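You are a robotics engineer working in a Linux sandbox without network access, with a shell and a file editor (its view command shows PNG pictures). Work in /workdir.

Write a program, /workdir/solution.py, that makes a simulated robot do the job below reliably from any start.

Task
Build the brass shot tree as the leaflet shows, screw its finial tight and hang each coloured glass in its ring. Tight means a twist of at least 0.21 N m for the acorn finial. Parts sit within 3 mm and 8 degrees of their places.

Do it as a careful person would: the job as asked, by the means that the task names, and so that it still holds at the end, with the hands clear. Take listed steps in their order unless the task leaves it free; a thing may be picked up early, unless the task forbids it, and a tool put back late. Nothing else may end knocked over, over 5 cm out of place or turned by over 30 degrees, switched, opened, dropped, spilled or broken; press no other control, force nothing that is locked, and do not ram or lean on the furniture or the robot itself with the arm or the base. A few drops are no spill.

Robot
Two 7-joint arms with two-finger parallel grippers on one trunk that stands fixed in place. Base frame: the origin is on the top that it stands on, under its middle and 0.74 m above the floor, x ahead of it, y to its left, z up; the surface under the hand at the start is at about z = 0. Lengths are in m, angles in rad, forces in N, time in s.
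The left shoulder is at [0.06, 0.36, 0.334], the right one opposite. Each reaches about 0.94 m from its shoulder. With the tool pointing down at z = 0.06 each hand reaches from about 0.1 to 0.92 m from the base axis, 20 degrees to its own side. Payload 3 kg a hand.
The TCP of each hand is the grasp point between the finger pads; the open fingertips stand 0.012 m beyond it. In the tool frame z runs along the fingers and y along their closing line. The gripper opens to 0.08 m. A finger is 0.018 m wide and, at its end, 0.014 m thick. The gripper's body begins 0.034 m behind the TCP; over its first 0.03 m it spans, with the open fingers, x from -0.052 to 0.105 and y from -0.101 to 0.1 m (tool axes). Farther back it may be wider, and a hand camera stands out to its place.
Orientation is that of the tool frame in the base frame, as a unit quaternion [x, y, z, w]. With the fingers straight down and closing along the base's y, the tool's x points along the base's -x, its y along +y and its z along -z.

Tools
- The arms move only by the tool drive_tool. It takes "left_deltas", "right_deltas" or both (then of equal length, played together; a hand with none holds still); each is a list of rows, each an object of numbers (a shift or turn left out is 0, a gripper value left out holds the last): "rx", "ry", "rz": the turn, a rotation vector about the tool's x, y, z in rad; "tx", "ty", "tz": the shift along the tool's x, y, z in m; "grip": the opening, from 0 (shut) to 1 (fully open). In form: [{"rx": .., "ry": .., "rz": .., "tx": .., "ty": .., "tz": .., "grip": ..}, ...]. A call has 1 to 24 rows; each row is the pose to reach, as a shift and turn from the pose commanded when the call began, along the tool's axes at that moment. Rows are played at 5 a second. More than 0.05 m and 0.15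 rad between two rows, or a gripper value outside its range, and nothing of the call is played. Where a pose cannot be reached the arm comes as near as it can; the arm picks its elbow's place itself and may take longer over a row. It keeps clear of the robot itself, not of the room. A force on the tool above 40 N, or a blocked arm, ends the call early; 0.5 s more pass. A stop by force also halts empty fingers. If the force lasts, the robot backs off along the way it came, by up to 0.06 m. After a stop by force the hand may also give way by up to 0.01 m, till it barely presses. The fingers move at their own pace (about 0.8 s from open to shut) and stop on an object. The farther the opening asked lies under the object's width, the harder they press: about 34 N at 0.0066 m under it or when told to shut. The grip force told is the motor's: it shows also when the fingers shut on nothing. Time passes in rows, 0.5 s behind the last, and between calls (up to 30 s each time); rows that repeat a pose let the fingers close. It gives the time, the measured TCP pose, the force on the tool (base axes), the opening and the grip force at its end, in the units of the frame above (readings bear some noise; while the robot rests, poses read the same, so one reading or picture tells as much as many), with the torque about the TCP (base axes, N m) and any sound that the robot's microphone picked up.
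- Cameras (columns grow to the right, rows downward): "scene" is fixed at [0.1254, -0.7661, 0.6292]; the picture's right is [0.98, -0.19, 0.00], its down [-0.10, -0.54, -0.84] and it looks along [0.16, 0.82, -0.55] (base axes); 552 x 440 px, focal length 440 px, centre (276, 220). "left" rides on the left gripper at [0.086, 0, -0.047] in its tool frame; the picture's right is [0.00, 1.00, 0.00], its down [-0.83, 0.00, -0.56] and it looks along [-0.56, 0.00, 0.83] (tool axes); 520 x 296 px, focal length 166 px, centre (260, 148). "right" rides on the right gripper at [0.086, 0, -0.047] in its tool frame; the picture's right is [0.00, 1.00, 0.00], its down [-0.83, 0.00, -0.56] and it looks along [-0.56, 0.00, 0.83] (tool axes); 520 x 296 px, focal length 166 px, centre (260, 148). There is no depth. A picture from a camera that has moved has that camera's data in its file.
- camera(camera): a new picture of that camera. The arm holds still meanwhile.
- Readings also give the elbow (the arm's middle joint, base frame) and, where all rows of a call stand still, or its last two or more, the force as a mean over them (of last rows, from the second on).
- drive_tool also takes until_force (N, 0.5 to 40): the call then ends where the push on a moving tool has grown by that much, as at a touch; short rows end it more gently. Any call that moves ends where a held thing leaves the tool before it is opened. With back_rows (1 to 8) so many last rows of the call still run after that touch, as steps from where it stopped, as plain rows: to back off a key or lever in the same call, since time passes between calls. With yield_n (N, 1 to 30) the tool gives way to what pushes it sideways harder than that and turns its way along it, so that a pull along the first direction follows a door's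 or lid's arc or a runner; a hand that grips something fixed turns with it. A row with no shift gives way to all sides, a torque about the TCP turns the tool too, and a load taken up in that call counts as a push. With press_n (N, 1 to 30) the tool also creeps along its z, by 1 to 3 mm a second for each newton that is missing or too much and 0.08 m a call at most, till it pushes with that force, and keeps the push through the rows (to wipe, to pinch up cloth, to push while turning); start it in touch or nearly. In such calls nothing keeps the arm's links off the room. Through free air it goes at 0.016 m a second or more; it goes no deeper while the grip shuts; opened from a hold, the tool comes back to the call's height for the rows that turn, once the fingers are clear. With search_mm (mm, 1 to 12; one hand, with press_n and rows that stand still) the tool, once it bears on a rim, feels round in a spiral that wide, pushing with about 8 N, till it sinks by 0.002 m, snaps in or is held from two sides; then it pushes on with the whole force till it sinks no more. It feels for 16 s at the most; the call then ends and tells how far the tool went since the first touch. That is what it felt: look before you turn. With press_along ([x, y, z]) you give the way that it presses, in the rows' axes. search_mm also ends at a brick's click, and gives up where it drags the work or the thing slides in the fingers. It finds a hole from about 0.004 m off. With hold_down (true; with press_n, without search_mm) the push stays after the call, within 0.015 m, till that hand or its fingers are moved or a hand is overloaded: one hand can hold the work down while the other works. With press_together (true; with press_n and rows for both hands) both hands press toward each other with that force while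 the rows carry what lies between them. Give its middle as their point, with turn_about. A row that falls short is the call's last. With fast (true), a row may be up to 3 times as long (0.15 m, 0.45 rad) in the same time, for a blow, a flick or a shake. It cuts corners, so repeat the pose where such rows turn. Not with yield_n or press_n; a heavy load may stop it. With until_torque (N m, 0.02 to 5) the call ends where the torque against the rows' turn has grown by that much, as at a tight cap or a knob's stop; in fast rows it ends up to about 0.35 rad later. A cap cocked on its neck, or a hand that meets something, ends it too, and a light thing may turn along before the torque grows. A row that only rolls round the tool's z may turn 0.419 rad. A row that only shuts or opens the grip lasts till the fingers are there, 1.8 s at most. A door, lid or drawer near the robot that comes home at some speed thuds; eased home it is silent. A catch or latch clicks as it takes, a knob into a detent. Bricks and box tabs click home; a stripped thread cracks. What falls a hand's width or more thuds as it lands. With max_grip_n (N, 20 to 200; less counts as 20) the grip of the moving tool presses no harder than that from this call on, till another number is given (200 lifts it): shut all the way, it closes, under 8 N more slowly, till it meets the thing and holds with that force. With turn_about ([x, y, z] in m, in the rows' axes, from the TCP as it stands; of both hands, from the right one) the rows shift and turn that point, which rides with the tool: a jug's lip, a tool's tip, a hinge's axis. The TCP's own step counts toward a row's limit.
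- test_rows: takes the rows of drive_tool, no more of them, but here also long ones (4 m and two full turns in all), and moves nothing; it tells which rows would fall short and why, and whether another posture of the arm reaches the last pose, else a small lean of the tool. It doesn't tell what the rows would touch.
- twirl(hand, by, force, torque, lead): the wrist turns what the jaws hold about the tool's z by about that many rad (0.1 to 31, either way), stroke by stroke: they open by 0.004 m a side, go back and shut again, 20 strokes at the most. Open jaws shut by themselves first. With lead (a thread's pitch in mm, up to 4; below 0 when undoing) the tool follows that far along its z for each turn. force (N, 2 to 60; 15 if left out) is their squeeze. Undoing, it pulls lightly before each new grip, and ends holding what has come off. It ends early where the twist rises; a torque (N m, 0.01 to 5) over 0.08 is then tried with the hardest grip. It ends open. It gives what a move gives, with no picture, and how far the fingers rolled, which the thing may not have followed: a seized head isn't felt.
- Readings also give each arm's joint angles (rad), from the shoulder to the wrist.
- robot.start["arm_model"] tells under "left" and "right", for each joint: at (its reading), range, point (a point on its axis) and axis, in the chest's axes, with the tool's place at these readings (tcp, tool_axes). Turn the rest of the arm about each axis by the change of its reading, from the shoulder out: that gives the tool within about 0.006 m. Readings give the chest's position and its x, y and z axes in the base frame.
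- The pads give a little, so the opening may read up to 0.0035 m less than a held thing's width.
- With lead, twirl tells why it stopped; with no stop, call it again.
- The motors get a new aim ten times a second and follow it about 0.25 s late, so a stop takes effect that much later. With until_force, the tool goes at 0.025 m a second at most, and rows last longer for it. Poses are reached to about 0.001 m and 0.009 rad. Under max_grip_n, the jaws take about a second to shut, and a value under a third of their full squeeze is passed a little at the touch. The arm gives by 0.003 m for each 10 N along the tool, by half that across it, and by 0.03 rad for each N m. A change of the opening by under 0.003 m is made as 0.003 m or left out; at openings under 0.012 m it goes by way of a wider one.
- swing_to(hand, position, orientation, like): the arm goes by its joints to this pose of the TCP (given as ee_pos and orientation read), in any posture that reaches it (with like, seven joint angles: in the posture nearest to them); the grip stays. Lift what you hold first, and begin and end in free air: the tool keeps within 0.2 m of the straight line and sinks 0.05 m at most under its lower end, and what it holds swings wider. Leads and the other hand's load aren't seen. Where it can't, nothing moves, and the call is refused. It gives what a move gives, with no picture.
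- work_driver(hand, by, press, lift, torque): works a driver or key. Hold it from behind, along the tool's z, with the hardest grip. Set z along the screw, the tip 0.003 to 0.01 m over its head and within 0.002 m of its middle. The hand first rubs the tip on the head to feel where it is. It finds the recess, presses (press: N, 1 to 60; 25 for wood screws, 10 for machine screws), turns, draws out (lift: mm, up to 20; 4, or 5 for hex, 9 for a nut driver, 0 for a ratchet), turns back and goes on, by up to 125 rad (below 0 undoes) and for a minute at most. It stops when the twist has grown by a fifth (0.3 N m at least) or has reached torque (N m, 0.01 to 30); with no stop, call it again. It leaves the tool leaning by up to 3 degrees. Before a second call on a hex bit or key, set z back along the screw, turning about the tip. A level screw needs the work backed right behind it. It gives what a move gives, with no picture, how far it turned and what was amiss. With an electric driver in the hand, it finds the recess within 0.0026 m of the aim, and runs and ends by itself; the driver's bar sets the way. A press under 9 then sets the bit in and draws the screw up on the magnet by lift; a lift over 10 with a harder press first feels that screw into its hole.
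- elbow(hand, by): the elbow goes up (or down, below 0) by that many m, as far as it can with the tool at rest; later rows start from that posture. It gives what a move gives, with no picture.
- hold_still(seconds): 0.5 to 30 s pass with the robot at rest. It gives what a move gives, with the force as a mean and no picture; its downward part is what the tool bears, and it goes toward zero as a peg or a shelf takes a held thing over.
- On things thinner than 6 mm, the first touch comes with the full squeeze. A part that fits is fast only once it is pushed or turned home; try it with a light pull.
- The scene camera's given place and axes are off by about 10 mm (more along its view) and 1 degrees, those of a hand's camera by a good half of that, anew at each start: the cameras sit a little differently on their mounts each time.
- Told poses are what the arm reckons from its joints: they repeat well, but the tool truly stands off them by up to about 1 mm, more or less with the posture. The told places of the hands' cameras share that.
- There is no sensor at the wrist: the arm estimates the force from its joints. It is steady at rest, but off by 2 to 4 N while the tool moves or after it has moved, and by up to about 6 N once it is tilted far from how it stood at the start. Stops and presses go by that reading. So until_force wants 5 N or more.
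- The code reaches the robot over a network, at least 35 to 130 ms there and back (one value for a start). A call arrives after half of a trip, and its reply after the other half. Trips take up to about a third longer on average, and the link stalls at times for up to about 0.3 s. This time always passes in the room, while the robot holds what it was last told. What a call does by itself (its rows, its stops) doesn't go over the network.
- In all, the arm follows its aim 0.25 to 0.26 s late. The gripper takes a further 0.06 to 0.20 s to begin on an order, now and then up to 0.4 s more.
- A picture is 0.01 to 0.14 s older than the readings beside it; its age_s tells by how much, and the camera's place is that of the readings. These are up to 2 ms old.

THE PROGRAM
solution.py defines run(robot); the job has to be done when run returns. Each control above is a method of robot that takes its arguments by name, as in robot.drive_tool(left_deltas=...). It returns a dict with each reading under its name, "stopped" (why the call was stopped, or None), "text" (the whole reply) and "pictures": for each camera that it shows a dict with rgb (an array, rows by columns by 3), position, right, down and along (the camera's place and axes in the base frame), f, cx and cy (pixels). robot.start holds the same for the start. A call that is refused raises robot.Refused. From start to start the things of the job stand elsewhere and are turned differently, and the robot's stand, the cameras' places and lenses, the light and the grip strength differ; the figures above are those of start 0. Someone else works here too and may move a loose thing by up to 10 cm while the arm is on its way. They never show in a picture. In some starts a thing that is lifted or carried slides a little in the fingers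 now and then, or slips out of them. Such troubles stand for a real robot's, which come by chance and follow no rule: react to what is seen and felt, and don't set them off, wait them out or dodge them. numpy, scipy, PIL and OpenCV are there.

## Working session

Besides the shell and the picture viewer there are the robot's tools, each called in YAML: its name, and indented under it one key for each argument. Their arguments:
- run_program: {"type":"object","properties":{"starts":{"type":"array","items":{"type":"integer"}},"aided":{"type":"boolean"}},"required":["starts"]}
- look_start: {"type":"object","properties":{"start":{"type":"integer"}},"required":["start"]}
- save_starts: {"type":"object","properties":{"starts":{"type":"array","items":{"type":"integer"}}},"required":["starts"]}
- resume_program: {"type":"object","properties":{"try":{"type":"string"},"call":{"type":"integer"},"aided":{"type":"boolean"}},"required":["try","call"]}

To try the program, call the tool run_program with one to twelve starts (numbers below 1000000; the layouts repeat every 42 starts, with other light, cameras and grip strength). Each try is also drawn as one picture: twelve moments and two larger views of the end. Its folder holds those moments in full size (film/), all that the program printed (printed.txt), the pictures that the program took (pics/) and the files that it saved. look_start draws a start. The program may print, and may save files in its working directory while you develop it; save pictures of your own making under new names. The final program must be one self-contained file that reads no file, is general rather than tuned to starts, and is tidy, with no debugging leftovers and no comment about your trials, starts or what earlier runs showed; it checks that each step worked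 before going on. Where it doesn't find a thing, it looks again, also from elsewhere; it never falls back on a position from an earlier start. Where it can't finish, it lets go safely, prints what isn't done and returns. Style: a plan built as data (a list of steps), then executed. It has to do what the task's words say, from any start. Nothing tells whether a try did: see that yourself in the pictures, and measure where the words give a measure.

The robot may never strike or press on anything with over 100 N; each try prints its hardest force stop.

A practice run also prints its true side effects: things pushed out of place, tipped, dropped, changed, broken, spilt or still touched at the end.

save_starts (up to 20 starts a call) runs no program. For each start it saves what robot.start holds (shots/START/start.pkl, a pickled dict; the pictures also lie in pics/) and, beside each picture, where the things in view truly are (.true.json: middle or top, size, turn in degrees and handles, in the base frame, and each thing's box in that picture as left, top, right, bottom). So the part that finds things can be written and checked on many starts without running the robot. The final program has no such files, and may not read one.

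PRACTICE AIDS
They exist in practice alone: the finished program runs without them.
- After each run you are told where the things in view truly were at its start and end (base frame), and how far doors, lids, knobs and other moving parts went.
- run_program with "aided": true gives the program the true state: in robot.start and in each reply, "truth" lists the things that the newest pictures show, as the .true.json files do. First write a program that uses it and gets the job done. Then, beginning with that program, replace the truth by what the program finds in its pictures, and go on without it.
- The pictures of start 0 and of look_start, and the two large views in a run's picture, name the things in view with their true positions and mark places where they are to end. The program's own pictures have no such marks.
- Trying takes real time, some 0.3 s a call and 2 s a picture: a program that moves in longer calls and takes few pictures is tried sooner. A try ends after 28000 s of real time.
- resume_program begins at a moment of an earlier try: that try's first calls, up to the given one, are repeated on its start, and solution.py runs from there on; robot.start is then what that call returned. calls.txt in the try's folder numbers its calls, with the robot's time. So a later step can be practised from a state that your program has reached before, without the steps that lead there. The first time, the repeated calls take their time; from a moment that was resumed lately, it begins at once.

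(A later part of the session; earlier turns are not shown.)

run_program:
  starts: [20,10,1,5]
  aided: true

```text
start 20: the program ran to its end; ended at 235 s after 135 calls; force stops 0; side effects: none; picture: runs/038_start20/film.png
truly, at the start (base frame, m): tree stand middle [0.293, 0.263, 0.108], turned 0.0 degrees; long tree arm middle [0.448, 0.379, 0.009], turned 179.0 degrees; spacer sleeve middle [0.35, 0.101, 0.023], turned -149.0 degrees; green shooter glass middle [0.43, 0.206, 0.029], turned -88.0 degrees; green shooter glass middle [0.318, -0.081, 0.029], turned 46.0 degrees; medium tree arm middle [0.422, 0.451, 0.009], turned -1.0 degrees; spacer sleeve middle [0.344, 0.013, 0.023], turned -123.0 degrees; orange shooter glass middle [0.463, 0.094, 0.029], turned 15.0 degrees; orange shooter glass middle [0.275, 0.118, 0.029], turned -103.0 degrees; blue shooter glass middle [0.28, 0.038, 0.029], turned 135.0 degrees; blue shooter glass middle [0.115, 0.211, 0.029], turned 82.0 degrees; acorn finial middle [0.149, 0.052, 0.012], turned -87.0 degrees; shot tree leaflet middle [0.674, 0.09, 0.133], turned -90.0 degrees; absinthe glass middle [0.42, 0.795, 0.053], turned -90.0 degrees; red dasher bottle middle [0.465, -0.175, 0.05], turned -90.0 degrees; mist pump middle [0.36, -0.185, 0.057], turned -90.0 degrees
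truly, at the end (base frame, m): tree stand middle [0.293, 0.263, 0.108], turned 0.0 degrees; long tree arm middle [0.293, 0.263, 0.067], turned -125.0 degrees; spacer sleeve middle [0.35, 0.101, 0.023], turned -149.0 degrees; green shooter glass middle [0.43, 0.206, 0.029], turned -88.0 degrees; green shooter glass middle [0.318, -0.081, 0.029], turned 46.0 degrees; medium tree arm middle [0.422, 0.451, 0.009], turned -1.0 degrees; spacer sleeve middle [0.344, 0.013, 0.023], turned -123.0 degrees; orange shooter glass middle [0.463, 0.094, 0.029], turned 15.0 degrees; orange shooter glass middle [0.401, 0.601, 0.029], turned -13.0 degrees; short tree arm middle [0.217, 0.57, 0.009], turned -15.0 degrees; blue shooter glass middle [0.28, 0.038, 0.029], turned 135.0 degrees; blue shooter glass middle [0.115, 0.211, 0.029], turned 82.0 degrees; acorn finial middle [0.149, 0.052, 0.012], turned -87.0 degrees; absinthe glass middle [0.42, 0.795, 0.053], turned -90.0 degrees; pewter saucer middle [0.31, 0.795, 0.007], turned -90.0 degrees; absinthe glass middle [0.42, 0.895, 0.053], turned -90.0 degrees
[44] aside orange glass
[134] true_up the long arm: no hand reaches a ring of the long arm
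[134] true_up the long arm: no hand reaches a ring of the long arm
[134] true_up the long arm: no hand reaches a ring of the long arm
[134] true_up the long arm: no hand reaches a ring of the long arm
[134] true_up the long arm: no hand reaches a ring of the long arm
[134] true_up the long arm: no hand reaches a ring of the long arm
[134] true_up the long arm: no hand reaches a ring of the long arm
[134] true_up the long arm: no hand reaches a ring of the long arm
[134] Stopped: could not true_up the long arm. Not done: true_up the long arm, thread the sleeve, thread the medium arm, true_up the medium arm, thread the sleeve, thread the short arm, true_up the short arm, set_on the finial, tighten the finial, hang the green glass, hang the green glass, hang the orange glass, hang the orange glass, hang the blue glass, hang the blue glass, inspect the parts.

start 10: the program ran to its end; ended at 673 s after 440 calls; force stops 0; side effects: none; picture: runs/038_start10/film.png
truly, at the start (base frame, m): tree stand middle [0.354, -0.015, 0.108], turned -73.0 degrees; long tree arm middle [0.275, 0.13, 0.009], turned 0.0 degrees; spacer sleeve middle [0.307, -0.162, 0.023], turned 41.0 degrees; green shooter glass middle [0.21, -0.096, 0.029], turned -135.0 degrees; medium tree arm middle [0.305, 0.2, 0.009], turned 1.0 degrees; spacer sleeve middle [0.336, -0.332, 0.023], turned -108.0 degrees; orange shooter glass middle [0.412, -0.327, 0.029], turned 92.0 degrees; orange shooter glass middle [0.014, -0.177, 0.029], turned 30.0 degrees; short tree arm middle [0.239, 0.323, 0.009], turned 141.0 degrees; blue shooter glass middle [0.21, -0.241, 0.029], turned -165.0 degrees; blue shooter glass middle [0.337, -0.228, 0.029], turned -91.0 degrees;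 acorn finial middle [0.279, -0.337, 0.012], turned -102.0 degrees; shot tree leaflet middle [0.563, -0.142, 0.133], turned -89.0 degrees; red dasher bottle middle [0.365, -0.425, 0.05], turned -90.0 degrees; small rye bottle middle [0.39, -0.515, 0.07], turned -90.0 degrees; mist pump middle [0.26, -0.435, 0.057], turned -90.0 degrees
truly, at the end (base frame, m): tree stand middle [0.354, -0.015, 0.108], turned -73.0 degrees; long tree arm middle [0.354, -0.014, 0.067], turned 50.0 degrees; spacer sleeve middle [0.353, -0.015, 0.099], turned 15.0 degrees; green shooter glass middle [0.21, -0.096, 0.029], turned -135.0 degrees; green shooter glass middle [0.103, -0.084, 0.029], turned 15.0 degrees; medium tree arm middle [0.354, -0.015, 0.131], turned -70.0 degrees; spacer sleeve middle [0.353, -0.015, 0.163], turned -127.0 degrees; orange shooter glass middle [0.412, -0.327, 0.029], turned 92.0 degrees; orange shooter glass middle [0.014, -0.177, 0.029], turned 30.0 degrees; short tree arm middle [0.354, -0.015, 0.195], turned 170.0 degrees; blue shooter glass middle [0.21, -0.241, 0.029], turned -165.0 degrees; blue shooter glass middle [0.337, -0.228, 0.029], turned -91.0 degrees; acorn finial middle [0.279, -0.337, 0.012], turned -102.0 degrees; bar board middle [0.28, -0.78, 0.022], turned -90.0 degrees; copper stirring spoon middle [0.137, -0.777, 0.021], turned -90.0 degrees; pewter saucer middle [0.21, 0.645, 0.007], turned -90.0 degrees
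[196] aside finial
[228] set_on the finial: there is no way to take the finial
[228] aside finial
[258] set_on the finial: there is no way to take the finial
[258] aside finial
[288] set_on the finial: there is no way to take the finial
[288] aside finial
[318] set_on the finial: there is no way to take the finial
[318] aside finial
[348] set_on the finial: there is no way to take the finial
[348] aside finial
[378] set_on the finial: there is no way to take the finial
[378] aside finial
[408] set_on the finial: there is no way to take the finial
[408] aside finial
[438] set_on the finial: there is no way to take the finial
[438] Stopped: could not set_on the finial. Not done: set_on the finial, tighten the finial, hang the green glass, hang the green glass, hang the orange glass, hang the orange glass, hang the blue glass, hang the blue glass, inspect the parts.

start 1: the program ran to its end; ended at 1998 s after 926 calls; force stops 0; side effects: none; picture: runs/038_start1/film.png
truly, at the start (base frame, m): tree stand middle [0.392, 0.042, 0.108], turned 165.0 degrees; long tree arm middle [0.385, 0.183, 0.009], turned -2.0 degrees; spacer sleeve middle [0.174, -0.167, 0.023], turned -178.0 degrees; green shooter glass middle [0.443, -0.109, 0.029], turned -150.0 degrees; green shooter glass middle [0.168, -0.293, 0.029], turned -115.0 degrees; medium tree arm middle [0.303, 0.257, 0.009], turned 0.0 degrees; spacer sleeve middle [0.242, -0.172, 0.023], turned 5.0 degrees; orange shooter glass middle [0.525, -0.099, 0.029], turned 68.0 degrees; short tree arm middle [0.369, 0.388, 0.009], turned 130.0 degrees; blue shooter glass middle [0.359, -0.154, 0.029], turned 1.0 degrees; blue shooter glass middle [0.453, -0.302, 0.029], turned -154.0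 degrees; acorn finial middle [0.219, -0.061, 0.012], turned 137.0 degrees; shot tree leaflet middle [0.674, -0.11, 0.133], turned -90.0 degrees; small rye bottle middle [0.49, -0.465, 0.07], turned -90.0 degrees; red dasher bottle middle [0.465, -0.375, 0.05], turned -90.0 degrees; mist pump middle [0.36, -0.385, 0.057], turned -90.0 degrees
truly, at the end (base frame, m): tree stand middle [0.392, 0.042, 0.108], turned 164.0 degrees; long tree arm middle [0.392, 0.042, 0.067], turned 45.0 degrees; spacer sleeve middle [0.392, 0.043, 0.163], turned -103.0 degrees; green shooter glass middle [0.48, 0.133, 0.056], turned -60.0 degrees; green shooter glass middle [0.168, -0.293, 0.029], turned -115.0 degrees; medium tree arm middle [0.391, 0.042, 0.131], turned -75.0 degrees; spacer sleeve middle [0.391, 0.043, 0.099], turned 67.0 degrees; orange shooter glass middle [0.06, -0.123, 0.029], turned -4.0 degrees; orange shooter glass middle [0.379, 0.301, 0.029], turned 69.0 degrees; short tree arm middle [0.391, 0.042, 0.195], turned 167.0 degrees; blue shooter glass middle [0.359, -0.154, 0.029], turned 1.0 degrees; blue shooter glass middle [0.453, -0.302, 0.029], turned -154.0 degrees; acorn finial middle [0.392, 0.042, 0.225], turned -15.0 degrees; copper stirring spoon middle [0.237, -0.727, 0.021], turned -90.0 degrees; spoon holder middle [0.237, -0.72, 0.013], turned -90.0 degrees; bar board middle [0.38, -0.73, 0.022], turned -90.0 degrees
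[179] thread the short arm: the short arm is not where it was
[190] pick_out short arm True like 0.88 from (369.8 385.9 8.9) to (369.4 387.3 8.9) upright ERR (0.4 -0.7 -0.1) yaw -0.2 tilt 0/0
[295] aside orange glass
[374] aside green glass
[394] hang the green glass: there is no way to take the green glass
[414] aside green glass
[434] hang the green glass: there is no way to take the green glass
[476] aside green glass
[523] hang the green glass: there is no way to take the green glass
[563] aside green glass
[607] hang the green glass: there is no way to take the green glass
[647] aside green glass
[685] hang the green glass: there is no way to take the green glass
[725] aside green glass
[762] hang the green glass: there is no way to take the green glass
[802] aside green glass
[839] hang the green glass: there is no way to take the green glass
[882] aside green glass
[924] hang the green glass: there is no way to take the green glass
[924] Stopped: could not hang the green glass. Not done: hang the green glass, hang the orange glass, hang the orange glass, hang the blue glass, hang the blue glass, inspect the parts.

start 5: the program ran to its end; ended at 275 s after 138 calls; force stops 0; side effects: none; picture: runs/038_start5/film.png
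truly, at the start (base frame, m): tree stand middle [0.318, 0.074, 0.108], turned 89.0 degrees; long tree arm middle [0.523, 0.252, 0.009], turned -25.0 degrees; spacer sleeve middle [0.463, 0.139, 0.023], turned -102.0 degrees; green shooter glass middle [0.174, 0.008, 0.029], turned 37.0 degrees; green shooter glass middle [0.419, -0.044, 0.029], turned 4.0 degrees; medium tree arm middle [0.316, 0.471, 0.009], turned 11.0 degrees; spacer sleeve middle [0.13, 0.226, 0.023], turned -113.0 degrees; orange shooter glass middle [0.502, -0.003, 0.029], turned 137.0 degrees; orange shooter glass middle [0.371, -0.127, 0.029], turned -35.0 degrees; short tree arm middle [0.325, 0.38, 0.009], turned 0.0 degrees; blue shooter glass middle [0.467, -0.178, 0.029], turned -7.0 degrees; blue shooter glass middle [0.269, -0.147, 0.029], turned -11.0 degrees; acorn finial middle [0.23, 0.205, 0.012], turned 124.0 degrees; absinthe glass middle [0.42, 0.645, 0.053], turned -90.0 degrees; shot tree leaflet middle [0.674, -0.06, 0.133], turned -90.0 degrees; pewter saucer middle [0.31, 0.645, 0.007], turned -90.0 degrees
truly, at the end (base frame, m): tree stand middle [0.318, 0.074, 0.108], turned 89.0 degrees; long tree arm middle [0.318, 0.074, 0.067], turned -26.0 degrees; spacer sleeve middle [0.463, 0.139, 0.023], turned -102.0 degrees; green shooter glass middle [0.174, 0.008, 0.029], turned 37.0 degrees; green shooter glass middle [0.501, 0.419, 0.029], turned -178.0 degrees; medium tree arm middle [0.316, 0.471, 0.009], turned 11.0 degrees; spacer sleeve middle [0.13, 0.226, 0.023], turned -113.0 degrees; orange shooter glass middle [0.502, -0.003, 0.029], turned 137.0 degrees; orange shooter glass middle [0.371, -0.127, 0.029], turned -35.0 degrees; short tree arm middle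 [0.325, 0.38, 0.009], turned 0.0 degrees; blue shooter glass middle [0.467, -0.178, 0.029], turned -7.0 degrees; blue shooter glass middle [0.269, -0.147, 0.029], turned -11.0 degrees; acorn finial middle [0.23, 0.205, 0.012], turned 124.0 degrees; absinthe glass middle [0.42, 0.745, 0.053], turned -90.0 degrees; copper stirring spoon middle [0.237, -0.677, 0.021], turned -90.0 degrees; absinthe glass middle [0.42, 0.645, 0.053], turned -90.0 degrees
[54] aside green glass
[79] aside green glass
[136] true_up the long arm: no hand reaches a ring of the long arm
[136] true_up the long arm: no hand reaches a ring of the long arm
[136] true_up the long arm: no hand reaches a ring of the long arm
[136] true_up the long arm: no hand reaches a ring of the long arm
[136] true_up the long arm: no hand reaches a ring of the long arm
[136] true_up the long arm: no hand reaches a ring of the long arm
[136] true_up the long arm: no hand reaches a ring of the long arm
[136] true_up the long arm: no hand reaches a ring of the long arm
[136] Stopped: could not true_up the long arm. Not done: true_up the long arm, thread the sleeve, thread the medium arm, true_up the medium arm, thread the sleeve, thread the short arm, true_up the short arm, set_on the finial, tighten the finial, hang the green glass, hang the green glass, hang the orange glass, hang the orange glass, hang the blue glass, hang the blue glass, inspect the parts.
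```

```bash
cd /workdir/runs; cat /tmp/mock_all.txt; echo ---; tail -n 45 038_start20/log.txt | cut -c1-260; echo ----; tail -n 40 038_start5/log.txt | cut -c1-260
```

```text
20 ok calls 296 pics 89 cpu 106 (lay 28) (no short arm) R:ora L:lon-12 R:sle L:med-11 R:sle-11 R:sho L:blu R:fin+6 L:gre+24 R:gre L:ora-48 R:ora R:blu+24 L:blu-12
6 ok calls 344 pics 103 cpu 158 (lay 41) L:blu-24 L:lon-24 R:sle-36 L:med-12 R:sle L:sho-36 L:gre R:fin L:ora-23 L:blu L:fin-18 L:gre-24 L:gre-48 L:ora+36 L:ora-24 R:blu L:blu
39 ok calls 274 pics 87 cpu 60 (lay 18) R:blu+24 L:lon-12 R:sle L:med-24 L:sle-48 L:sho-12 L:fin-24 L:gre+12 R:gre R:ora+12 R:ora+12 R:blu+12 R:blu
23 ok calls 329 pics 99 cpu 70 (lay 12) L:blu R:lon R:sle R:med R:sle+12 L:sho-12 L:ora-12 R:blu R:fin-24 R:fin-18 R:gre R:gre+23 L:ora L:ora-12 R:blu L:blu
34 ok calls 278 pics 87 cpu 69 (lay 18) L:sle-62 L:lon-24 R:sle L:med-11 L:sle-24 L:sho-24 L:fin-18 L:gre-12 R:gre-12 R:ora R:ora R:blu R:blu-12
29 ok calls 301 pics 91 cpu 73 (lay 15) L:ora L:fin+12 L:lon R:sle L:med-12 R:sle L:sho-12 L:fin-18 R:gre-12 R:gre-12 R:ora L:ora R:blu L:blu+12
37 ok calls 313 pics 91 cpu 67 (lay 18) (no sleeve) L:gre R:lon L:sle R:med L:sle R:sho+11 L:fin-11 R:fin-11 L:gre+24 L:gre+12 L:ora+12 R:ora-24 L:blu-24 L:blu+11
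24 ok calls 288 pics 87 cpu 70 (lay 19) L:fin-12 R:lon L:sle R:med+11 R:sle-12 R:sho L:fin-12 L:gre-11 L:gre R:ora+36 L:ora L:blu L:blu+12
31 ok calls 292 pics 91 cpu 74 (lay 12) R:lon-12 R:sle+12 L:med-11 L:sle-48 L:sho-12 L:blu-12 R:fin-24 L:fin-6 L:gre+12 R:gre R:ora L:ora L:blu+24 R:blu
38 ok calls 268 pics 83 cpu 59 (lay 16) L:lon R:sle R:med L:sle+36 L:sho R:fin-23 R:gre-12 L:gre-12 R:ora L:ora R:blu L:blu+36
0 ok calls 292 pics 87 cpu 71 (lay 17) R:lon-11 L:sle-12 R:med L:sle+12 R:sho+12 L:ora+12 L:fin-11 R:gre+12 L:gre R:ora-48 R:ora R:blu-12 L:blu
1 ok calls 304 pics 91 cpu 44 (lay 10) (no orange glass) L:lon-12 L:sle R:med L:sle R:sho+12 L:fin-24 L:fin-18 R:ora-12 L:gre-48 L:gre+36 R:ora L:ora+12 L:blu R:blu-36
2 ok calls 359 pics 103 cpu 102 (lay 16) L:sle-24 R:lon L:sle-12 R:med L:sle R:sho-24 L:gre-12 L:blu-24 L:fin+24 R:gre L:fin+12 R:gre R:gre L:ora-24 L:ora-24 R:blu-11 L:blu
3 ok calls 279 pics 87 cpu 104 (lay 26) L:fin-18 L:lon R:sle R:med R:sle+36 R:sho L:fin-18 L:gre L:gre R:ora-24 L:ora-12 L:blu-12 R:blu
4 ok calls 283 pics 87 cpu 95 (lay 27) L:gre-12 L:lon R:sle L:med R:sle-12 R:sho+12 R:fin-18 L:gre-12 R:gre-24 L:ora+24 L:ora L:blu-12 L:blu
5 ok calls 301 pics 91 cpu 113 (lay 24) L:gre-12 L:lon L:sle-11 L:med-24 R:sle+24 R:sho+12 R:fin-18 L:blu-12 R:gre-61 L:gre-11 R:ora-11 R:ora L:blu-12 R:blu
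7 ok calls 298 pics 91 cpu 96 (lay 24) L:lon L:sle-12 R:med L:sle+24 R:sho-24 L:gre-12 L:blu+24 L:fin+18 L:gre-24 R:gre R:ora R:ora-35 R:blu R:blu+11
8 ok calls 279 pics 83 cpu 64 (lay 18) R:lon R:sle+12 R:med L:sle R:sho+12 L:fin-6 L:gre L:gre L:ora-24 R:ora-24 L:blu+36 L:blu+12
9 ok calls 299 pics 91 cpu 97 (lay 22) R:ora-12 L:lon-12 L:sle L:med L:sle-12 R:sho L:gre+24 L:fin-6 R:gre R:gre-12 R:ora L:ora R:blu-24 L:blu
10 ok calls 318 pics 95 cpu 79 (lay 17) (no green glass) R:lon L:sle R:med-12 L:sle+12 R:sho+24 R:ora-11 L:blu L:fin+12 L:fin-18 L:gre+12 L:gre R:ora L:ora-36 L:blu L:blu+12
11 ok calls 322 pics 95 cpu 78 (lay 16) R:lon L:sle-12 R:med+12 R:sle+24 R:sho+11 L:ora-12 L:blu-11 L:fin-12 L:fin-6 L:gre-35 L:gre+12 R:ora-36 R:ora L:blu L:blu-12
12 ok calls 307 pics 91 cpu 65 (lay 17) (no orange glass) L:lon L:sle-12 R:med L:sle R:sho+12 L:ora+24 L:fin+12 L:fin+18 R:gre-12 L:gre+24 R:ora+11 R:ora R:blu-48 R:blu
13 ok calls 307 pics 91 cpu 55 (lay 13) R:ora-12 L:lon-12 R:sle+24 L:med R:sle+12 R:sho-23 R:gre+11 R:fin-18 L:gre-48 R:gre R:ora L:ora R:blu L:blu
14 ok calls 272 pics 87 cpu 45 (lay 11) R:fin-5 R:lon R:sle R:med L:sle R:sho+24 L:fin-17 L:gre-12 L:gre+11 L:ora-12 L:ora-12 L:blu+24 R:blu
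15 ok calls 296 pics 91 cpu 57 (lay 13) L:gre L:lon L:sle R:med R:sle L:sho L:fin L:fin-18 L:gre L:gre R:ora+12 L:ora-12 L:blu+24 L:blu+12
hang the blue glass: there is no way to take the blue glass
hang the blue glass: there is no way to take the blue glass
hang the blue glass: there is no way to take the blue glass
hang the blue glass: there is no way to take the blue glass
16 FAIL could not hang the blue glass calls 265 pics 78 cpu 48 (lay 13) (no blue glass) L:ora-12 L:lon R:sle R:med L:sle+35 L:sho-12 R:fin-42 unreached R:gre L:gre L:ora L:ora L:blu-12
---
    [110] drive l [0.294, 0.2624, 0.2171] F[0.3, 0.0, -1.4] g0.0268 t205.0 6.0 stopped in row 12 (left hand): the force on the tool changed by as much as was asked; the commanded pose now lies on the row's line, as far along as the tool got
    [111] drive l [0.294, 0.2624, 0.217] F[0.1, -0.1, -1.2] g0.0268 t206.1 7.0 stopped in row 3 (left hand): the force on the tool changed by as much as was asked; the commanded pose now lies on the row's line, as far along as the tool got
    [112] drive l [0.2936, 0.2618, 0.2476] F[0.8, -1.0, -0.7] g0.0268 t207.4 
    [113] drive l [0.2945, 0.2627, 0.2478] F[0.8, -0.4, -1.0] g0.0268 t208.2 
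    [114] pic 23 left
  sight stand sup 0.84/231 shift (-0.7 0.5 0.0) ERR (0.7 -0.5 0.0) yaw 2.2 tilt 0/0
  grip long arm True sup 0.83/256 slide (0.1 0.2 0.1) [-0.  -0.4 -0.1] ERR (0.4 0.6 -0.2) yaw 0.0 tilt 0/0
    [115] drive l [0.294, 0.2622, 0.2481] F[0.6, -0.2, -2.4] g0.0268 t210.0 
    [116] pic 24 left
  sight stand sup 0.75/235 shift (-1.1 -0.1 0.0) ERR (0.7 -0.5 0.0) yaw 2.2 tilt 0/0
  grip long arm True sup 0.84/260 slide (0.1 -0.3 0.6) [-0.1  0.2 -0. ] ERR (-0.4 0.5 -0.5) yaw 0.2 tilt 0/0
    [117] drive l [0.2936, 0.2619, 0.2395] F[0.1, -0.6, -0.4] g0.0268 t211.9 6.0
    [118] drive l [0.2939, 0.2625, 0.2187] F[2.5, 1.6, -0.1] g0.0268 t214.7 6.0 stopped in row 11 (left hand): the force on the tool changed by as much as was asked; the commanded pose now lies on the row's line, as far along as the tool got
    [119] drive l [0.294, 0.2626, 0.2178] F[1.8, 2.8, -0.2] g0.0268 t215.9 7.0 stopped in row 3 (left hand): the force on the tool changed by as much as was asked; the commanded pose now lies on the row's line, as far along as the tool got
    [120] drive l [0.2938, 0.2624, 0.2481] F[0.9, 1.2, -1.1] g0.0268 t217.2 
    [121] drive l [0.2944, 0.2616, 0.2482] F[0.7, 1.0, -0.7] g0.0268 t218.0 
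    [122] pic 25 left
  sight stand sup 0.75/233 shift (-1.1 0.1 0.0) ERR (0.7 -0.5 0.0) yaw 2.2 tilt 0/0
  grip long arm True sup 0.85/261 slide (0.0 0.1 -0.3) [-0.1 -0.3 -0. ] ERR (0.1 1.1 -1.1) yaw 0.2 tilt 0/1
    [123] drive l [0.2935, 0.2617, 0.248] F[0.1, 0.2, -1.6] g0.0268 t219.8 
    [124] pic 26 left
  sight stand sup 0.84/230 shift (-0.9 0.4 0.0) ERR (0.7 -0.5 0.0) yaw 2.2 tilt 0/0
  grip long arm True sup 0.83/263 slide (0.0 0.2 -0.4) [ 0.1 -0.1  0. ] ERR (0.3 0.6 -0.9) yaw 0.6 tilt 0/0
    [125] drive l [0.2934, 0.2616, 0.2478] F[-0.5, 0.4, -1.3] g0.0268 t221.1 
    [126] drive l [0.2938, 0.2622, 0.2482] F[-0.2, 0.4, -1.0] g0.0268 t221.8 
    [127] drive l [0.2947, 0.2618, 0.239] F[0.0, 0.4, -1.5] g0.0268 t223.0 6.0
    [128] drive l [0.2944, 0.2627, 0.2165] F[-0.1, -0.6, -1.3] g0.0268 t225.9 6.0 stopped in row 12 (left hand): the force on the tool changed by as much as was asked; the commanded pose now lies on the row's line, as far along as the tool got
    [129] drive l [0.2945, 0.2628, 0.2122] F[3.1, 3.8, -1.1] g0.0268 t227.5 7.0 stopped in row 4 (left hand): the force on the tool changed by as much as was asked; the commanded pose now lies on the row's line, as far along as the tool got
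    [130] drive l [0.2944, 0.2625, 0.2102] F[1.6, 9.7, 1.4] g0.0268 t228.4 8.0
    [131] drive l [0.2944, 0.2626, 0.2103] F[-0.5, 0.0, -0.1] g0.0449 t229.8  heard: thud
    [132] drive l [0.293, 0.2605, 0.2539] F[0.9, -0.6, 0.1] g0.0449 t231.0 
    [133] pic 27 left
  confirm long arm True like 0.87 shift (-0.6 0.8 0.0) ERR (0.1 0.2 -0.1) yaw -0.5 tilt 0/0
STEP true_up the long arm call 133 cpu 83
    [134] drive l [0.2934, 0.2606, 0.3496] F[0.1, 0.6, 0.6] g0.0449 t232.6 
!! true_up the long arm: no hand reaches a ring of the long arm
!! true_up the long arm: no hand reaches a ring of the long arm
!! true_up the long arm: no hand reaches a ring of the long arm
!! true_up the long arm: no hand reaches a ring of the long arm
!! true_up the long arm: no hand reaches a ring of the long arm
!! true_up the long arm: no hand reaches a ring of the long arm
!! true_up the long arm: no hand reaches a ring of the long arm
!! true_up the long arm: no hand reaches a ring of the long arm
!! Stopped: could not true_up the long arm. Not done: true_up the long arm, thread the sleeve, thread the medium arm, true_up the medium arm, thread the sleeve, thread the short arm, true_up the short arm, set_on the finial, tighten the finial, hang the green 
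    [135] swing l [0.2611, 0.7388, 0.4044] F[0.0, 0.6, 0.6] g0.0449 t235.4 
----
    [114] pic 23 right
  confirm long arm True like 0.80 shift (-1.1 0.6 0.0) ERR (-0.7 1.5 -0.1) yaw 0.2 tilt 0/0
    [115] drive r [0.5223, 0.2534, 0.0175] F[0.4, -1.8, 0.1] g0.0459 t240.8 
    [116] drive r [0.5224, 0.2535, 0.0172] F[0.9, -1.8, 1.6] g0.0279 t242.5 
    [117] drive r [0.5234, 0.2519, 0.0225] F[0.2, -2.2, -1.4] g0.0279 t243.6 
    [118] drive r [0.4498, 0.2867, 0.0241] F[0.7, -1.7, -2.5] g0.0279 t244.9 
    [119] drive r [0.4516, 0.286, 0.0942] F[0.9, -2.7, -1.9] g0.0279 t246.3 
    [120] drive r [0.4517, 0.2857, 0.349] F[0.5, -1.1, -2.1] g0.0279 t248.5 
    [121] swing r [0.3174, 0.0737, 0.35] F[0.0, -0.7, -0.8] g0.0279 t251.4 
    [123] pic 24 right
  sight stand sup 0.86/138 shift (-0.0 0.1 0.0) ERR (-0.2 0.3 0.0) yaw -2.8 tilt 0/0
  grip long arm True sup 0.79/155 slide (-1.1 -0.5 1.0) [ 0.2  1.7 -0. ] ERR (-1.6 1.3 -1.9) yaw 0.5 tilt 1/0
    [124] drive r [0.3187, 0.0744, 0.2459] F[0.9, -1.6, -0.9] g0.0279 t253.3 
    [125] pic 25 right
  sight stand sup 0.78/110 shift (0.5 0.4 0.0) ERR (-0.2 0.3 0.0) yaw -2.8 tilt 0/0
  grip long arm True sup 0.77/158 slide (-0.0 0.2 0.0) [-0.1 -0.1 -0. ] ERR (-0.6 1.0 -2.1) yaw -0.2 tilt 0/1
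    [126] drive r [0.3185, 0.0732, 0.2478] F[1.8, -2.3, -2.1] g0.0279 t254.6 
    [127] drive r [0.3187, 0.0744, 0.247] F[0.8, -2.5, -1.6] g0.0279 t255.4 
    [128] drive r [0.319, 0.074, 0.2378] F[-0.1, -0.7, -2.2] g0.0279 t256.6 6.0
    [129] drive r [0.3174, 0.075, 0.2027] F[-3.0, -2.6, -1.6] g0.0279 t260.5 6.0 stopped in row 16 (right hand): the force on the tool changed by as much as was asked; the commanded pose now lies on the row's line, as far along as the tool got
    [130] drive r [0.3174, 0.0748, 0.2006] F[-4.4, -1.8, -3.1] g0.0279 t261.8 7.0 stopped in row 3 (right hand): the force on the tool changed by as much as was asked; the commanded pose now lies on the row's line, as far along as the tool got
    [131] drive r [0.3176, 0.075, 0.1946] F[-4.1, -1.3, -1.3] g0.0279 t263.5 8.0 stopped in row 5 (right hand): the force on the tool changed by as much as was asked; the commanded pose now lies on the row's line, as far along as the tool got
    [132] drive r [0.3179, 0.0746, 0.1902] F[-8.4, -0.7, 1.7] g0.0279 t264.7 8.0
    [133] drive r [0.318, 0.0745, 0.1898] F[0.7, -1.6, 0.3] g0.0459 t266.1  heard: thud
    [134] drive r [0.32, 0.0734, 0.234] F[1.1, -2.5, -0.3] g0.0459 t267.6 
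    [135] pic 26 right
  confirm long arm True like 0.83 shift (-0.4 0.4 0.0) ERR (-0.6 0.8 -0.1) yaw 0.1 tilt 0/0
STEP true_up the long arm call 135 cpu 98
    [136] drive r [0.3205, 0.0737, 0.3503] F[0.5, -1.8, -0.7] g0.0459 t269.4 
!! true_up the long arm: no hand reaches a ring of the long arm
!! true_up the long arm: no hand reaches a ring of the long arm
!! true_up the long arm: no hand reaches a ring of the long arm
!! true_up the long arm: no hand reaches a ring of the long arm
!! true_up the long arm: no hand reaches a ring of the long arm
!! true_up the long arm: no hand reaches a ring of the long arm
!! true_up the long arm: no hand reaches a ring of the long arm
!! true_up the long arm: no hand reaches a ring of the long arm
!! Stopped: could not true_up the long arm. Not done: true_up the long arm, thread the sleeve, thread the medium arm, true_up the medium arm, thread the sleeve, thread the short arm, true_up the short arm, set_on the finial, tighten the finial, hang the green 
    [137] swing r [0.5268, -0.3751, 0.3851] F[0.3, -0.7, -1.2] g0.0459 t272.4 
    [138] swing r [0.2603, -0.7391, 0.4037] F[0.9, -2.3, -0.4] g0.0459 t275.3 
```

```bash
cd /workdir/runs; awk '/STEP set_on/{f=1} f' 038_start10/log.txt | head -50 | cut -c1-420; echo -----; awk '/\[37[0-9]\]/{f=1} f' 038_start1/log.txt | head -45 | cut -c1-420
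```

```text
STEP set_on the finial call 196 cpu 80
!! aside finial
    [197] swing r [0.4964, -0.4117, 0.384] F[-1.0, 0.9, -1.9] g0.0459 t335.9 
    [198] swing r [0.2595, -0.7404, 0.404] F[0.5, -0.9, 0.6] g0.0459 t338.3 
    [199] swing l [0.5846, 0.104, 0.7081] F[1.8, 1.0, 1.1] g0.0373 t341.6 
    [200] swing l [0.2759, -0.3329, 0.3503] F[1.9, 1.3, -0.5] g0.0373 t343.8 
    [201] test_rows left hand would fall short: row 4, 5, 6, 7, 8, 9, 10, 11, 12, 13, 14, 15, 16, 17, 18, 19, 20 (row 4: the arm would meet the other arm; short by 0.013 m and 0.0 rad; another posture of the arm reaches the last pose)
    [202] swing l [0.2949, -0.3765, 0.4391] F[0.2, 2.4, -1.4] g0.0373 t346.6 
    [203] swing l [0.2766, -0.3341, 0.3502] F[0.4, 1.1, -0.6] g0.0373 t348.4 
    [204] test_rows left hand would fall short: row 3, 4, 5, 6, 7, 8, 9, 10, 11, 12, 13, 14, 15, 16, 17, 18, 19, 20 (row 3: the arm would meet the other arm; short by 0.009 m and 0.0 rad; another posture of the arm reaches the last pose)
    [205] swing l [0.2939, -0.3777, 0.4385] F[1.6, 1.3, 0.2] g0.0373 t351.1 
    [206] swing l [0.2763, -0.333, 0.3499] F[2.5, 2.5, 0.2] g0.0373 t352.4 
    [207] test_rows left hand would fall short: row 4, 5, 6, 7, 8, 9, 10, 11, 12, 13, 14, 15, 16, 17, 18, 19, 20 (row 4: the arm would meet the other arm; short by 0.02 m and 0.0 rad; another posture of the arm reaches the last pose)
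    [208] swing l [0.2937, -0.3778, 0.4382] F[2.0, 2.2, -1.6] g0.0373 t354.7 
    [209] swing l [0.2764, -0.3334, 0.35] F[1.0, 1.4, 0.1] g0.0373 t355.8 
    [210] test_rows left hand would fall short: row 3, 4, 5, 6, 7, 8, 9, 10, 11, 12, 13, 14, 15, 16, 17, 18, 19, 20 (row 3: the arm would meet the other arm; short by 0.007 m and 0.0 rad; another posture of the arm reaches the last pose)
    [211] swing l [0.2933, -0.3773, 0.4393] F[1.7, 0.5, -0.8] g0.0373 t358.6 
    [212] swing l [0.2763, -0.3335, 0.3496] F[1.4, 0.9, -0.6] g0.0373 t360.0 
    [213] test_rows left hand would fall short: row 4, 5, 6, 7, 8, 9, 10, 11, 12, 13, 14, 15, 16, 17, 18, 19, 20 (row 4: the arm would meet the other arm; short by 0.02 m and 0.0 rad; another posture of the arm reaches the last pose)
    [214] swing l [0.2941, -0.3774, 0.4381] F[1.9, 1.5, 0.4] g0.0373 t362.6 
    [215] swing l [0.2762, -0.3334, 0.3495] F[1.9, 2.6, -1.8] g0.0373 t363.6 
    [216] test_rows left hand would fall short: row 4, 5, 6, 7, 8, 9, 10, 11, 12, 13, 14, 15, 16, 17, 18, 19, 20 (row 4: the arm would meet the other arm; short by 0.026 m and 0.0 rad; another posture of the arm reaches the last pose)
    [217] swing l [0.2934, -0.3772, 0.4382] F[0.9, 1.7, -0.8] g0.0373 t366.0 
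    [218] swing l [0.2768, -0.3333, 0.3504] F[1.5, 0.6, -0.6] g0.0373 t367.4 
    [219] test_rows left hand would fall short: row 3, 4, 5, 6, 7, 8, 9, 10, 11, 12, 13, 14, 15, 16, 17, 18, 19, 20 (row 3: the arm would meet the other arm; short by 0.006 m and 0.0 rad; another posture of the arm reaches the last pose)
    [220] swing l [0.2944, -0.3775, 0.4388] F[2.2, 2.1, -0.2] g0.0373 t370.4 
    [221] swing l [0.277, -0.3331, 0.3497] F[1.8, 1.7, 0.0] g0.0373 t371.4 
    [222] test_rows left hand would fall short: row 3, 4, 5, 6, 7, 8, 9, 10, 11, 12, 13, 14, 15, 16, 17, 18, 19, 20 (row 3: the arm would meet the other arm; short by 0.015 m and 0.0 rad; another posture of the arm reaches the last pose)
    [223] swing l [0.2946, -0.3769, 0.438] F[3.1, 2.7, -1.7] g0.0373 t374.1 
    [224] swing l [0.2762, -0.3336, 0.3495] F[1.9, 1.0, 0.3] g0.0373 t375.4 
    [225] test_rows left hand would fall short: row 4, 5, 6, 7, 8, 9, 10, 11, 12, 13, 14, 15, 16, 17, 18, 19, 20 (row 4: the arm would meet the other arm; short by 0.02 m and 0.0 rad; another posture of the arm reaches the last pose)
    [226] swing l [0.2944, -0.3772, 0.4373] F[1.6, 2.2, -1.0] g0.0373 t378.2 
    [227] swing l [0.2766, -0.3337, 0.3497] F[2.0, 1.9, -0.7] g0.0373 t379.3 
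    [228] test_rows left hand would fall short: row 3, 4, 5, 6, 7, 8, 9, 10, 11, 12, 13, 14, 15, 16, 17, 18, 19, 20 (row 3: the arm would meet the other arm; short by 0.006 m and 0.0 rad; another posture of the arm reaches the last pose)
!! set_on the finial: there is no way to take the finial
!! aside finial
    [229] swing l [0.2942, -0.3776, 0.4393] F[0.8, 2.2, -0.7] g0.0373 t383.9 
    [230] swing l [0.2761, -0.3334, 0.3495] F[2.3, 1.8, -0.3] g0.0373 t385.3 
    [231] test_rows left hand would fall short: row 4, 5, 6, 7, 8, 9, 10, 11, 12, 13, 14, 15, 16, 17, 18, 19, 20 (row 4: the arm would meet the other arm; short by 0.017 m and 0.0 rad; another posture of the arm reaches the last pose)
    [232] swing l [0.2934, -0.3778, 0.4378] F[1.6, 0.9, -1.4] g0.0373 t388.3 
    [233] swing l [0.2766, -0.333, 0.3494] F[2.4, 2.4, -1.0] g0.0373 t389.3 
    [234] test_rows left hand would fall short: row 3, 4, 5, 6, 7, 8, 9, 10, 11, 12, 13, 14, 15, 16, 17, 18, 19, 20 (row 3: the arm would meet the other arm; short by 0.006 m and 0.0 rad; another posture of the arm reaches the last pose)
    [235] swing l [0.2932, -0.3777, 0.4382] F[1.4, 1.9, 0.0] g0.0373 t392.2 
    [236] swing l [0.2766, -0.334, 0.35] F[2.4, 0.6, -0.2] g0.0373 t393.6 
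    [237] test_rows left hand would fall short: row 3, 4, 5, 6, 7, 8, 9, 10, 11, 12, 13, 14, 15, 16, 17, 18, 19, 20 (row 3: the arm would meet the other arm; short by 0.004 m and 0.0 rad; another posture of the arm reaches the last pose)
    [238] swing l [0.2947, -0.377, 0.4386] F[1.7, 2.5, -1.3] g0.0373 t396.5 
    [239] swing l [0.2763, -0.3337, 0.3489] F[3.4, 2.6, 0.7] g0.0373 t397.6 
    [240] test_rows left hand would fall short: row 4, 5, 6, 7, 8, 9, 10, 11, 12, 13, 14, 15, 16, 17, 18, 19, 20 (row 4: the arm would meet the other arm; short by 0.025 m and 0.0 rad; another posture of the arm reaches the last pose)
    [241] swing l [0.2944, -0.3775, 0.4384] F[1.9, 3.7, 0.4] g0.0373 t400.2 
    [242] swing l [0.2758, -0.3337, 0.3493] F[2.1, 1.4, -1.4] g0.0373 t401.7 
-----
    [370] test_rows left hand would fall short: row 16, 17, 18, 19, 20 (row 16: the arm would meet the robot's body; short by 0.008 m and 0.0 rad; no clear posture reaches the last pose from here; it does with the tool turned by [-0.209, 0.14, 0.07] rad about the base axes)
    [371] swing l [0.2677, -0.2944, 0.3498] F[-1.2, 1.7, 1.2] g0.0643 t761.5 
    [372] test_rows left hand would fall short: row 16, 17, 18, 19, 20 (row 16: the arm would meet the robot's body; short by 0.008 m and 0.0 rad; no clear posture reaches the last pose from here; it does with the tool turned by [-0.209, 0.14, 0.07] rad about the base axes)
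    [373] swing l [0.2677, -0.2944, 0.3497] F[-1.2, 1.7, 1.2] g0.0643 t762.8 
    [374] test_rows left hand would fall short: row 16, 17, 18, 19, 20 (row 16: the arm would meet the robot's body; short by 0.008 m and 0.0 rad; no clear posture reaches the last pose from here; it does with the tool turned by [-0.209, 0.14, 0.07] rad about the base axes)
!! aside green glass
    [375] swing l [0.2677, -0.2944, 0.3497] F[-1.1, 1.8, 1.2] g0.0643 t765.0 
    [376] test_rows left hand would fall short: row 16, 17, 18, 19, 20 (row 16: the arm would meet the robot's body; short by 0.008 m and 0.0 rad; no clear posture reaches the last pose from here; it does with the tool turned by [-0.209, 0.14, 0.07] rad about the base axes)
    [377] swing l [0.2677, -0.2944, 0.3498] F[-1.1, 1.7, 1.1] g0.0643 t766.6 
    [378] test_rows left hand would fall short: row 16, 17, 18, 19, 20 (row 16: the arm would meet the robot's body; short by 0.008 m and 0.0 rad; no clear posture reaches the last pose from here; it does with the tool turned by [-0.209, 0.14, 0.07] rad about the base axes)
    [379] swing l [0.2677, -0.2944, 0.3498] F[-1.2, 1.7, 1.3] g0.0643 t768.1 
    [380] test_rows left hand would fall short: row 16, 17, 18, 19, 20 (row 16: the arm would meet the robot's body; short by 0.008 m and 0.0 rad; no clear posture reaches the last pose from here; it does with the tool turned by [-0.209, 0.14, 0.07] rad about the base axes)
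    [381] swing l [0.2677, -0.2944, 0.3498] F[-1.1, 1.7, 1.4] g0.0643 t769.8 
    [382] test_rows left hand would fall short: row 16, 17, 18, 19, 20 (row 16: the arm would meet the robot's body; short by 0.008 m and 0.0 rad; no clear posture reaches the last pose from here; it does with the tool turned by [-0.209, 0.14, 0.07] rad about the base axes)
    [383] swing l [0.2677, -0.2944, 0.3498] F[-1.1, 1.7, 1.3] g0.0643 t771.5 
    [384] test_rows left hand would fall short: row 16, 17, 18, 19, 20 (row 16: the arm would meet the robot's body; short by 0.008 m and 0.0 rad; no clear posture reaches the last pose from here; it does with the tool turned by [-0.209, 0.14, 0.07] rad about the base axes)
    [385] swing l [0.2677, -0.2944, 0.3498] F[-1.3, 1.7, 1.4] g0.0643 t773.1 
    [386] test_rows left hand would fall short: row 16, 17, 18, 19, 20 (row 16: the arm would meet the robot's body; short by 0.008 m and 0.0 rad; no clear posture reaches the last pose from here; it does with the tool turned by [-0.209, 0.14, 0.07] rad about the base axes)
    [387] swing l [0.2677, -0.2944, 0.3498] F[-1.2, 1.6, 1.2] g0.0643 t774.8 
    [388] test_rows left hand would fall short: row 16, 17, 18, 19, 20 (row 16: the arm would meet the robot's body; short by 0.008 m and 0.0 rad; no clear posture reaches the last pose from here; it does with the tool turned by [-0.209, 0.14, 0.07] rad about the base axes)
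    [389] swing l [0.2677, -0.2944, 0.3498] F[-1.1, 1.7, 1.2] g0.0643 t776.4 
    [390] test_rows left hand would fall short: row 16, 17, 18, 19, 20 (row 16: the arm would meet the robot's body; short by 0.008 m and 0.0 rad; no clear posture reaches the last pose from here; it does with the tool turned by [-0.209, 0.14, 0.07] rad about the base axes)
    [391] swing l [0.2677, -0.2944, 0.3498] F[-1.2, 1.7, 1.3] g0.0643 t778.1 
    [392] test_rows left hand would fall short: row 16, 17, 18, 19, 20 (row 16: the arm would meet the robot's body; short by 0.008 m and 0.0 rad; no clear posture reaches the last pose from here; it does with the tool turned by [-0.209, 0.14, 0.07] rad about the base axes)
    [393] swing l [0.2677, -0.2944, 0.3498] F[-1.2, 1.7, 1.2] g0.0643 t779.7 
    [394] test_rows left hand would fall short: row 16, 17, 18, 19, 20 (row 16: the arm would meet the robot's body; short by 0.008 m and 0.0 rad; no clear posture reaches the last pose from here; it does with the tool turned by [-0.209, 0.14, 0.07] rad about the base axes)
!! hang the green glass: there is no way to take the green glass
    [395] swing l [0.2677, -0.2944, 0.3497] F[-1.1, 1.8, 1.1] g0.0643 t782.5 
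    [396] test_rows left hand would fall short: row 16, 17, 18, 19, 20 (row 16: the arm would meet the robot's body; short by 0.008 m and 0.0 rad; no clear posture reaches the last pose from here; it does with the tool turned by [-0.209, 0.14, 0.07] rad about the base axes)
    [397] swing l [0.2677, -0.2944, 0.3498] F[-1.1, 1.6, 1.4] g0.0643 t783.8 
    [398] test_rows left hand would fall short: row 16, 17, 18, 19, 20 (row 16: the arm would meet the robot's body; short by 0.008 m and 0.0 rad; no clear posture reaches the last pose from here; it does with the tool turned by [-0.209, 0.14, 0.07] rad about the base axes)
    [399] swing l [0.2677, -0.2944, 0.3497] F[-1.2, 1.7, 1.3] g0.0643 t785.1 
    [400] test_rows left hand would fall short: row 16, 17, 18, 19, 20 (row 16: the arm would meet the robot's body; short by 0.008 m and 0.0 rad; no clear posture reaches the last pose from here; it does with the tool turned by [-0.209, 0.14, 0.07] rad about the base axes)
    [401] swing l [0.2677, -0.2944, 0.3497] F[-1.2, 1.8, 1.3] g0.0643 t786.5 
    [402] test_rows left hand would fall short: row 16, 17, 18, 19, 20 (row 16: the arm would meet the robot's body; short by 0.008 m and 0.0 rad; no clear posture reaches the last pose from here; it does with the tool turned by [-0.209, 0.14, 0.07] rad about the base axes)
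    [403] swing l [0.2677, -0.2944, 0.3498] F[-1.2, 1.7, 1.2] g0.0643 t788.0 
    [404] test_rows left hand would fall short: row 16, 17, 18, 19, 20 (row 16: the arm would meet the robot's body; short by 0.008 m and 0.0 rad; no clear posture reaches the last pose from here; it does with the tool turned by [-0.209, 0.14, 0.07] rad about the base axes)
    [405] swing l [0.2677, -0.2944, 0.3498] F[-1.2, 1.8, 1.3] g0.0643 t789.6 
    [406] test_rows left hand would fall short: row 16, 17, 18, 19, 20 (row 16: the arm would meet the robot's body; short by 0.008 m and 0.0 rad; no clear posture reaches the last pose from here; it does with the tool turned by [-0.209, 0.14, 0.07] rad about the base axes)
    [407] swing l [0.2677, -0.2944, 0.3497] F[-1.1, 1.7, 1.4] g0.0643 t791.0 
    [408] test_rows left hand would fall short: row 16, 17, 18, 19, 20 (row 16: the arm would meet the robot's body; short by 0.008 m and 0.0 rad; no clear posture reaches the last pose from here; it does with the tool turned by [-0.209, 0.14, 0.07] rad about the base axes)
    [409] swing l [0.2677, -0.2944, 0.3497] F[-1.2, 1.9, 1.3] g0.0643 t792.4 
    [410] test_rows left hand would fall short: row 16, 17, 18, 19, 20 (row 16: the arm would meet the robot's body; short by 0.008 m and 0.0 rad; no clear posture reaches the last pose from here; it does with the tool turned by [-0.209, 0.14, 0.07] rad about the base axes)
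    [411] swing l [0.2677, -0.2944, 0.3498] F[-1.3, 1.7, 1.4] g0.0643 t793.8 
    [412] test_rows left hand would fall short: row 16, 17, 18, 19, 20 (row 16: the arm would meet the robot's body; short by 0.008 m and 0.0 rad; no clear posture reaches the last pose from here; it does with the tool turned by [-0.209, 0.14, 0.07] rad about the base axes)
```

```bash
cd /workdir/runs; cat /tmp/y.py; python /tmp/y.py $(ls -d 0[1-3]*_start* | while read d; do [ -f $d/log.pkl ] && echo $d; done) 2>&1 | tail -50; cat /workdir/dev/vt.py
```

```text
exec(open('/workdir/dev/vt.py').read())
import os
for run in sys.argv[1:]:
    if not os.path.exists(f'/workdir/runs/{run}/log.pkl'): continue
    D=load(run); print(run); last=None; sy=None; A={}
    for i,l in enumerate(D['log']):
        T={NAMES.get(t['name']):t for t in l['truth'] or []}
        if 'stand' in T: sy=T['stand']['yaw']; sp=T['stand']['centre']
        for k in REACH:
            if k in T and sy is not None and apart(np.array(T[k]['centre']),np.array(sp))<0.004 and T[k]['centre'][2]<0.198 and not (l['held'] is not None and l['things'][l['held']][0]==k): A[k]=(round(float(wrap(T[k]['yaw']-sy,60))),T[k]['tilt'])
        s=(sy,tuple(A.values()))
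        if s!=last: print('  ',i,l['step'],'stand',sy,list(A.values()), 'est err %.1f'%wrap(np.degrees(bearing(l['things'][0][1][1][:,0]))-sy,60) if l['things'] and sy is not None else '')
        last=s
010_start3
Traceback (most recent call last):
  File "/tmp/y.py", line 6, in <module>
    for i,l in enumerate(D['log']):
                         ~^^^^^^^
TypeError: list indices must be integers or slices, not str
# offline vision test bed for log.pkl of dbg.py
import pickle,glob,time,sys,copy
exec(''.join(open(f).read() for f in sorted(glob.glob('/workdir/dev/src/*.py'))))
_d=open('/workdir/dev/dbg.py').read(); exec(_d[_d.index('NAMES='):_d.index('def note')]); exec(_d[_d.index('def mm'):_d.index('class Spy')]); exec(_d[_d.index('def true_err'):_d.index('def hook')])
sys.path.insert(0,"/workdir/dev"); from util import save,grid
np.set_printoptions(precision=3,suppress=True,linewidth=170)
class O: pass
G['spy']=O()
def load(run): return pickle.load(open(sorted(glob.glob(f'/workdir/runs/{run.rstrip("/")}'+('' if run.endswith('/') or __import__('os').path.isdir('/workdir/runs/'+run) else '*')))[0]+'/log.pkl','rb'))
def view_of(l,hands=None):
    """the view with the things as they were thought to be"""
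    h=hands[l['hand']] if hands else Hand(None,l['hand'],dict(l['readings'])); h.readings=l['readings']
    if not hands: h.mount=Pose(*l['mount']); h.table_colour=l['colour']
    v=View(h,dict(l['pic'],rgb=cv2.imdecode(l['pic']['rgb'],1)),l['bodies']); v.things=[Thing(k,Pose(*p),a,b) for k,p,a,b in l['things']]; v.truth=l['truth']; v.l=l
    h.thing=None if l['held'] is None else v.things[l['held']]; h.grip=l['grip'] and Pose(*l['grip']); G['spy'].truth=l['truth']
    return v
def bench_of(v):
    b=Bench.__new__(Bench); b.things=v.things; b.stand=v.things[0]; return b
def survey_views(L,n=14):
    hands={h:Hand(None,h,dict(L[0]['readings'])) for h in HANDS}; V=[view_of(l,hands) for l in L[:n]]
    for h in hands.values(): h.table_colour=table_colour([v for v in V[:8] if v.hand is h])
    return V
def overlay(v,things,scale=3,box=None,reach=2,all_things=None):
    im=cv2.resize(v.rgb.astype(np.uint8),None,fx=scale,fy=scale,interpolation=cv2.INTER_CUBIC)
    for t in things:
        pts,px,n=v.edges(t,[o for o in (all_things or things) if o is not t and not (o.kind==t.kind and np.linalg.norm(o.middle-t.middle)<0.015)]); d,c=v.nearest_edges(px,n,reach)
        for q,cc in zip(px,c): cv2.circle(im,tuple(np.rint((q+0.5)*scale-0.5).astype(int)),max(1,scale//5),(0,255,255) if cc>0.4 else (255,0,0),-1 if scale>3 else 0)
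    if box is not None:
        u,w=np.rint(v.project(np.array(box[0]))).clip(-100,600).astype(int); r=box[1]
        im=np.pad(im,((400*scale,)*2,(400*scale,)*2,(0,0)))[(400+w-r)*scale:(400+w+r)*scale,(400+u-r)*scale:(400+u+r)*scale]
    return np.ascontiguousarray(im[::-1,::-1])
def dims(pairs,reach=1.5):
    """pairs: (view, thing, others) -> radial/axial residual per edge group, mm"""
    G={}
    for v,t,o in pairs:
        P,g,d,w=evidence(v,t,o,reach); L=t.pose.local(P); g=g@t.pose.R
        c=np.zeros_like(L)
        if t.kind in REACH:
            R_=REACH[t.kind]; ring=np.abs(L[:,0])>R_-RING_OUT-0.001; c[ring,0]=np.sign(L[ring,0])*R_; bar=~ring&(np.abs(L[:,0])>0.0155); c[bar,0]=L[bar,0]
        r=(L-c)*[1,1,0]; n=np.linalg.norm(r,axis=1)
        for k in range(len(L)):
            key=(round(float(n[k])*1e3,1),round(float(L[k,2])*1e3,1))
            if t.kind=='stand' and 5.4<key[0]<6.4: key=(6.0,198.0 if key[1]>197.9 else 130.)
            G.setdefault(key,[]).append((g[k]@r[k]/n[k]*1e-3,g[k,2]*1e-3,d[k],w[k]))
    for key in sorted(G,key=lambda k:k[::-1]):
        a=np.array(G[key]); x=best_step(a[:,:2]*0.7,a[:,2],a[:,3],np.zeros(2),reach)*0.7
        if len(a)>7: print(key,len(a),"h%.1f"%(a[:,3]>0).mean(),"%.2f %.2f"%tuple(x),end=" | ")
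def full_bench(D,i):
    """Job with the bench as it was at picture i"""
    l=D['log'][i]; r=O(); r.start=dict(l['readings']); r.Refused=KeyError; job=Job(r); b=job.bench
    b.things=[Thing(k,Pose(*p),a,c) for k,p,a,c in l['things']]; b.stand=b.things[0]; b.leaflets,b.clutter,b.spots,b.wall=D['world']
    h=b.hands[HANDS.index(l['hand'])]
    if l['held'] is not None: h.thing=b.things[l['held']]; h.grip=h.first_grip=Pose(*l['grip'])
    return job,b,h
```

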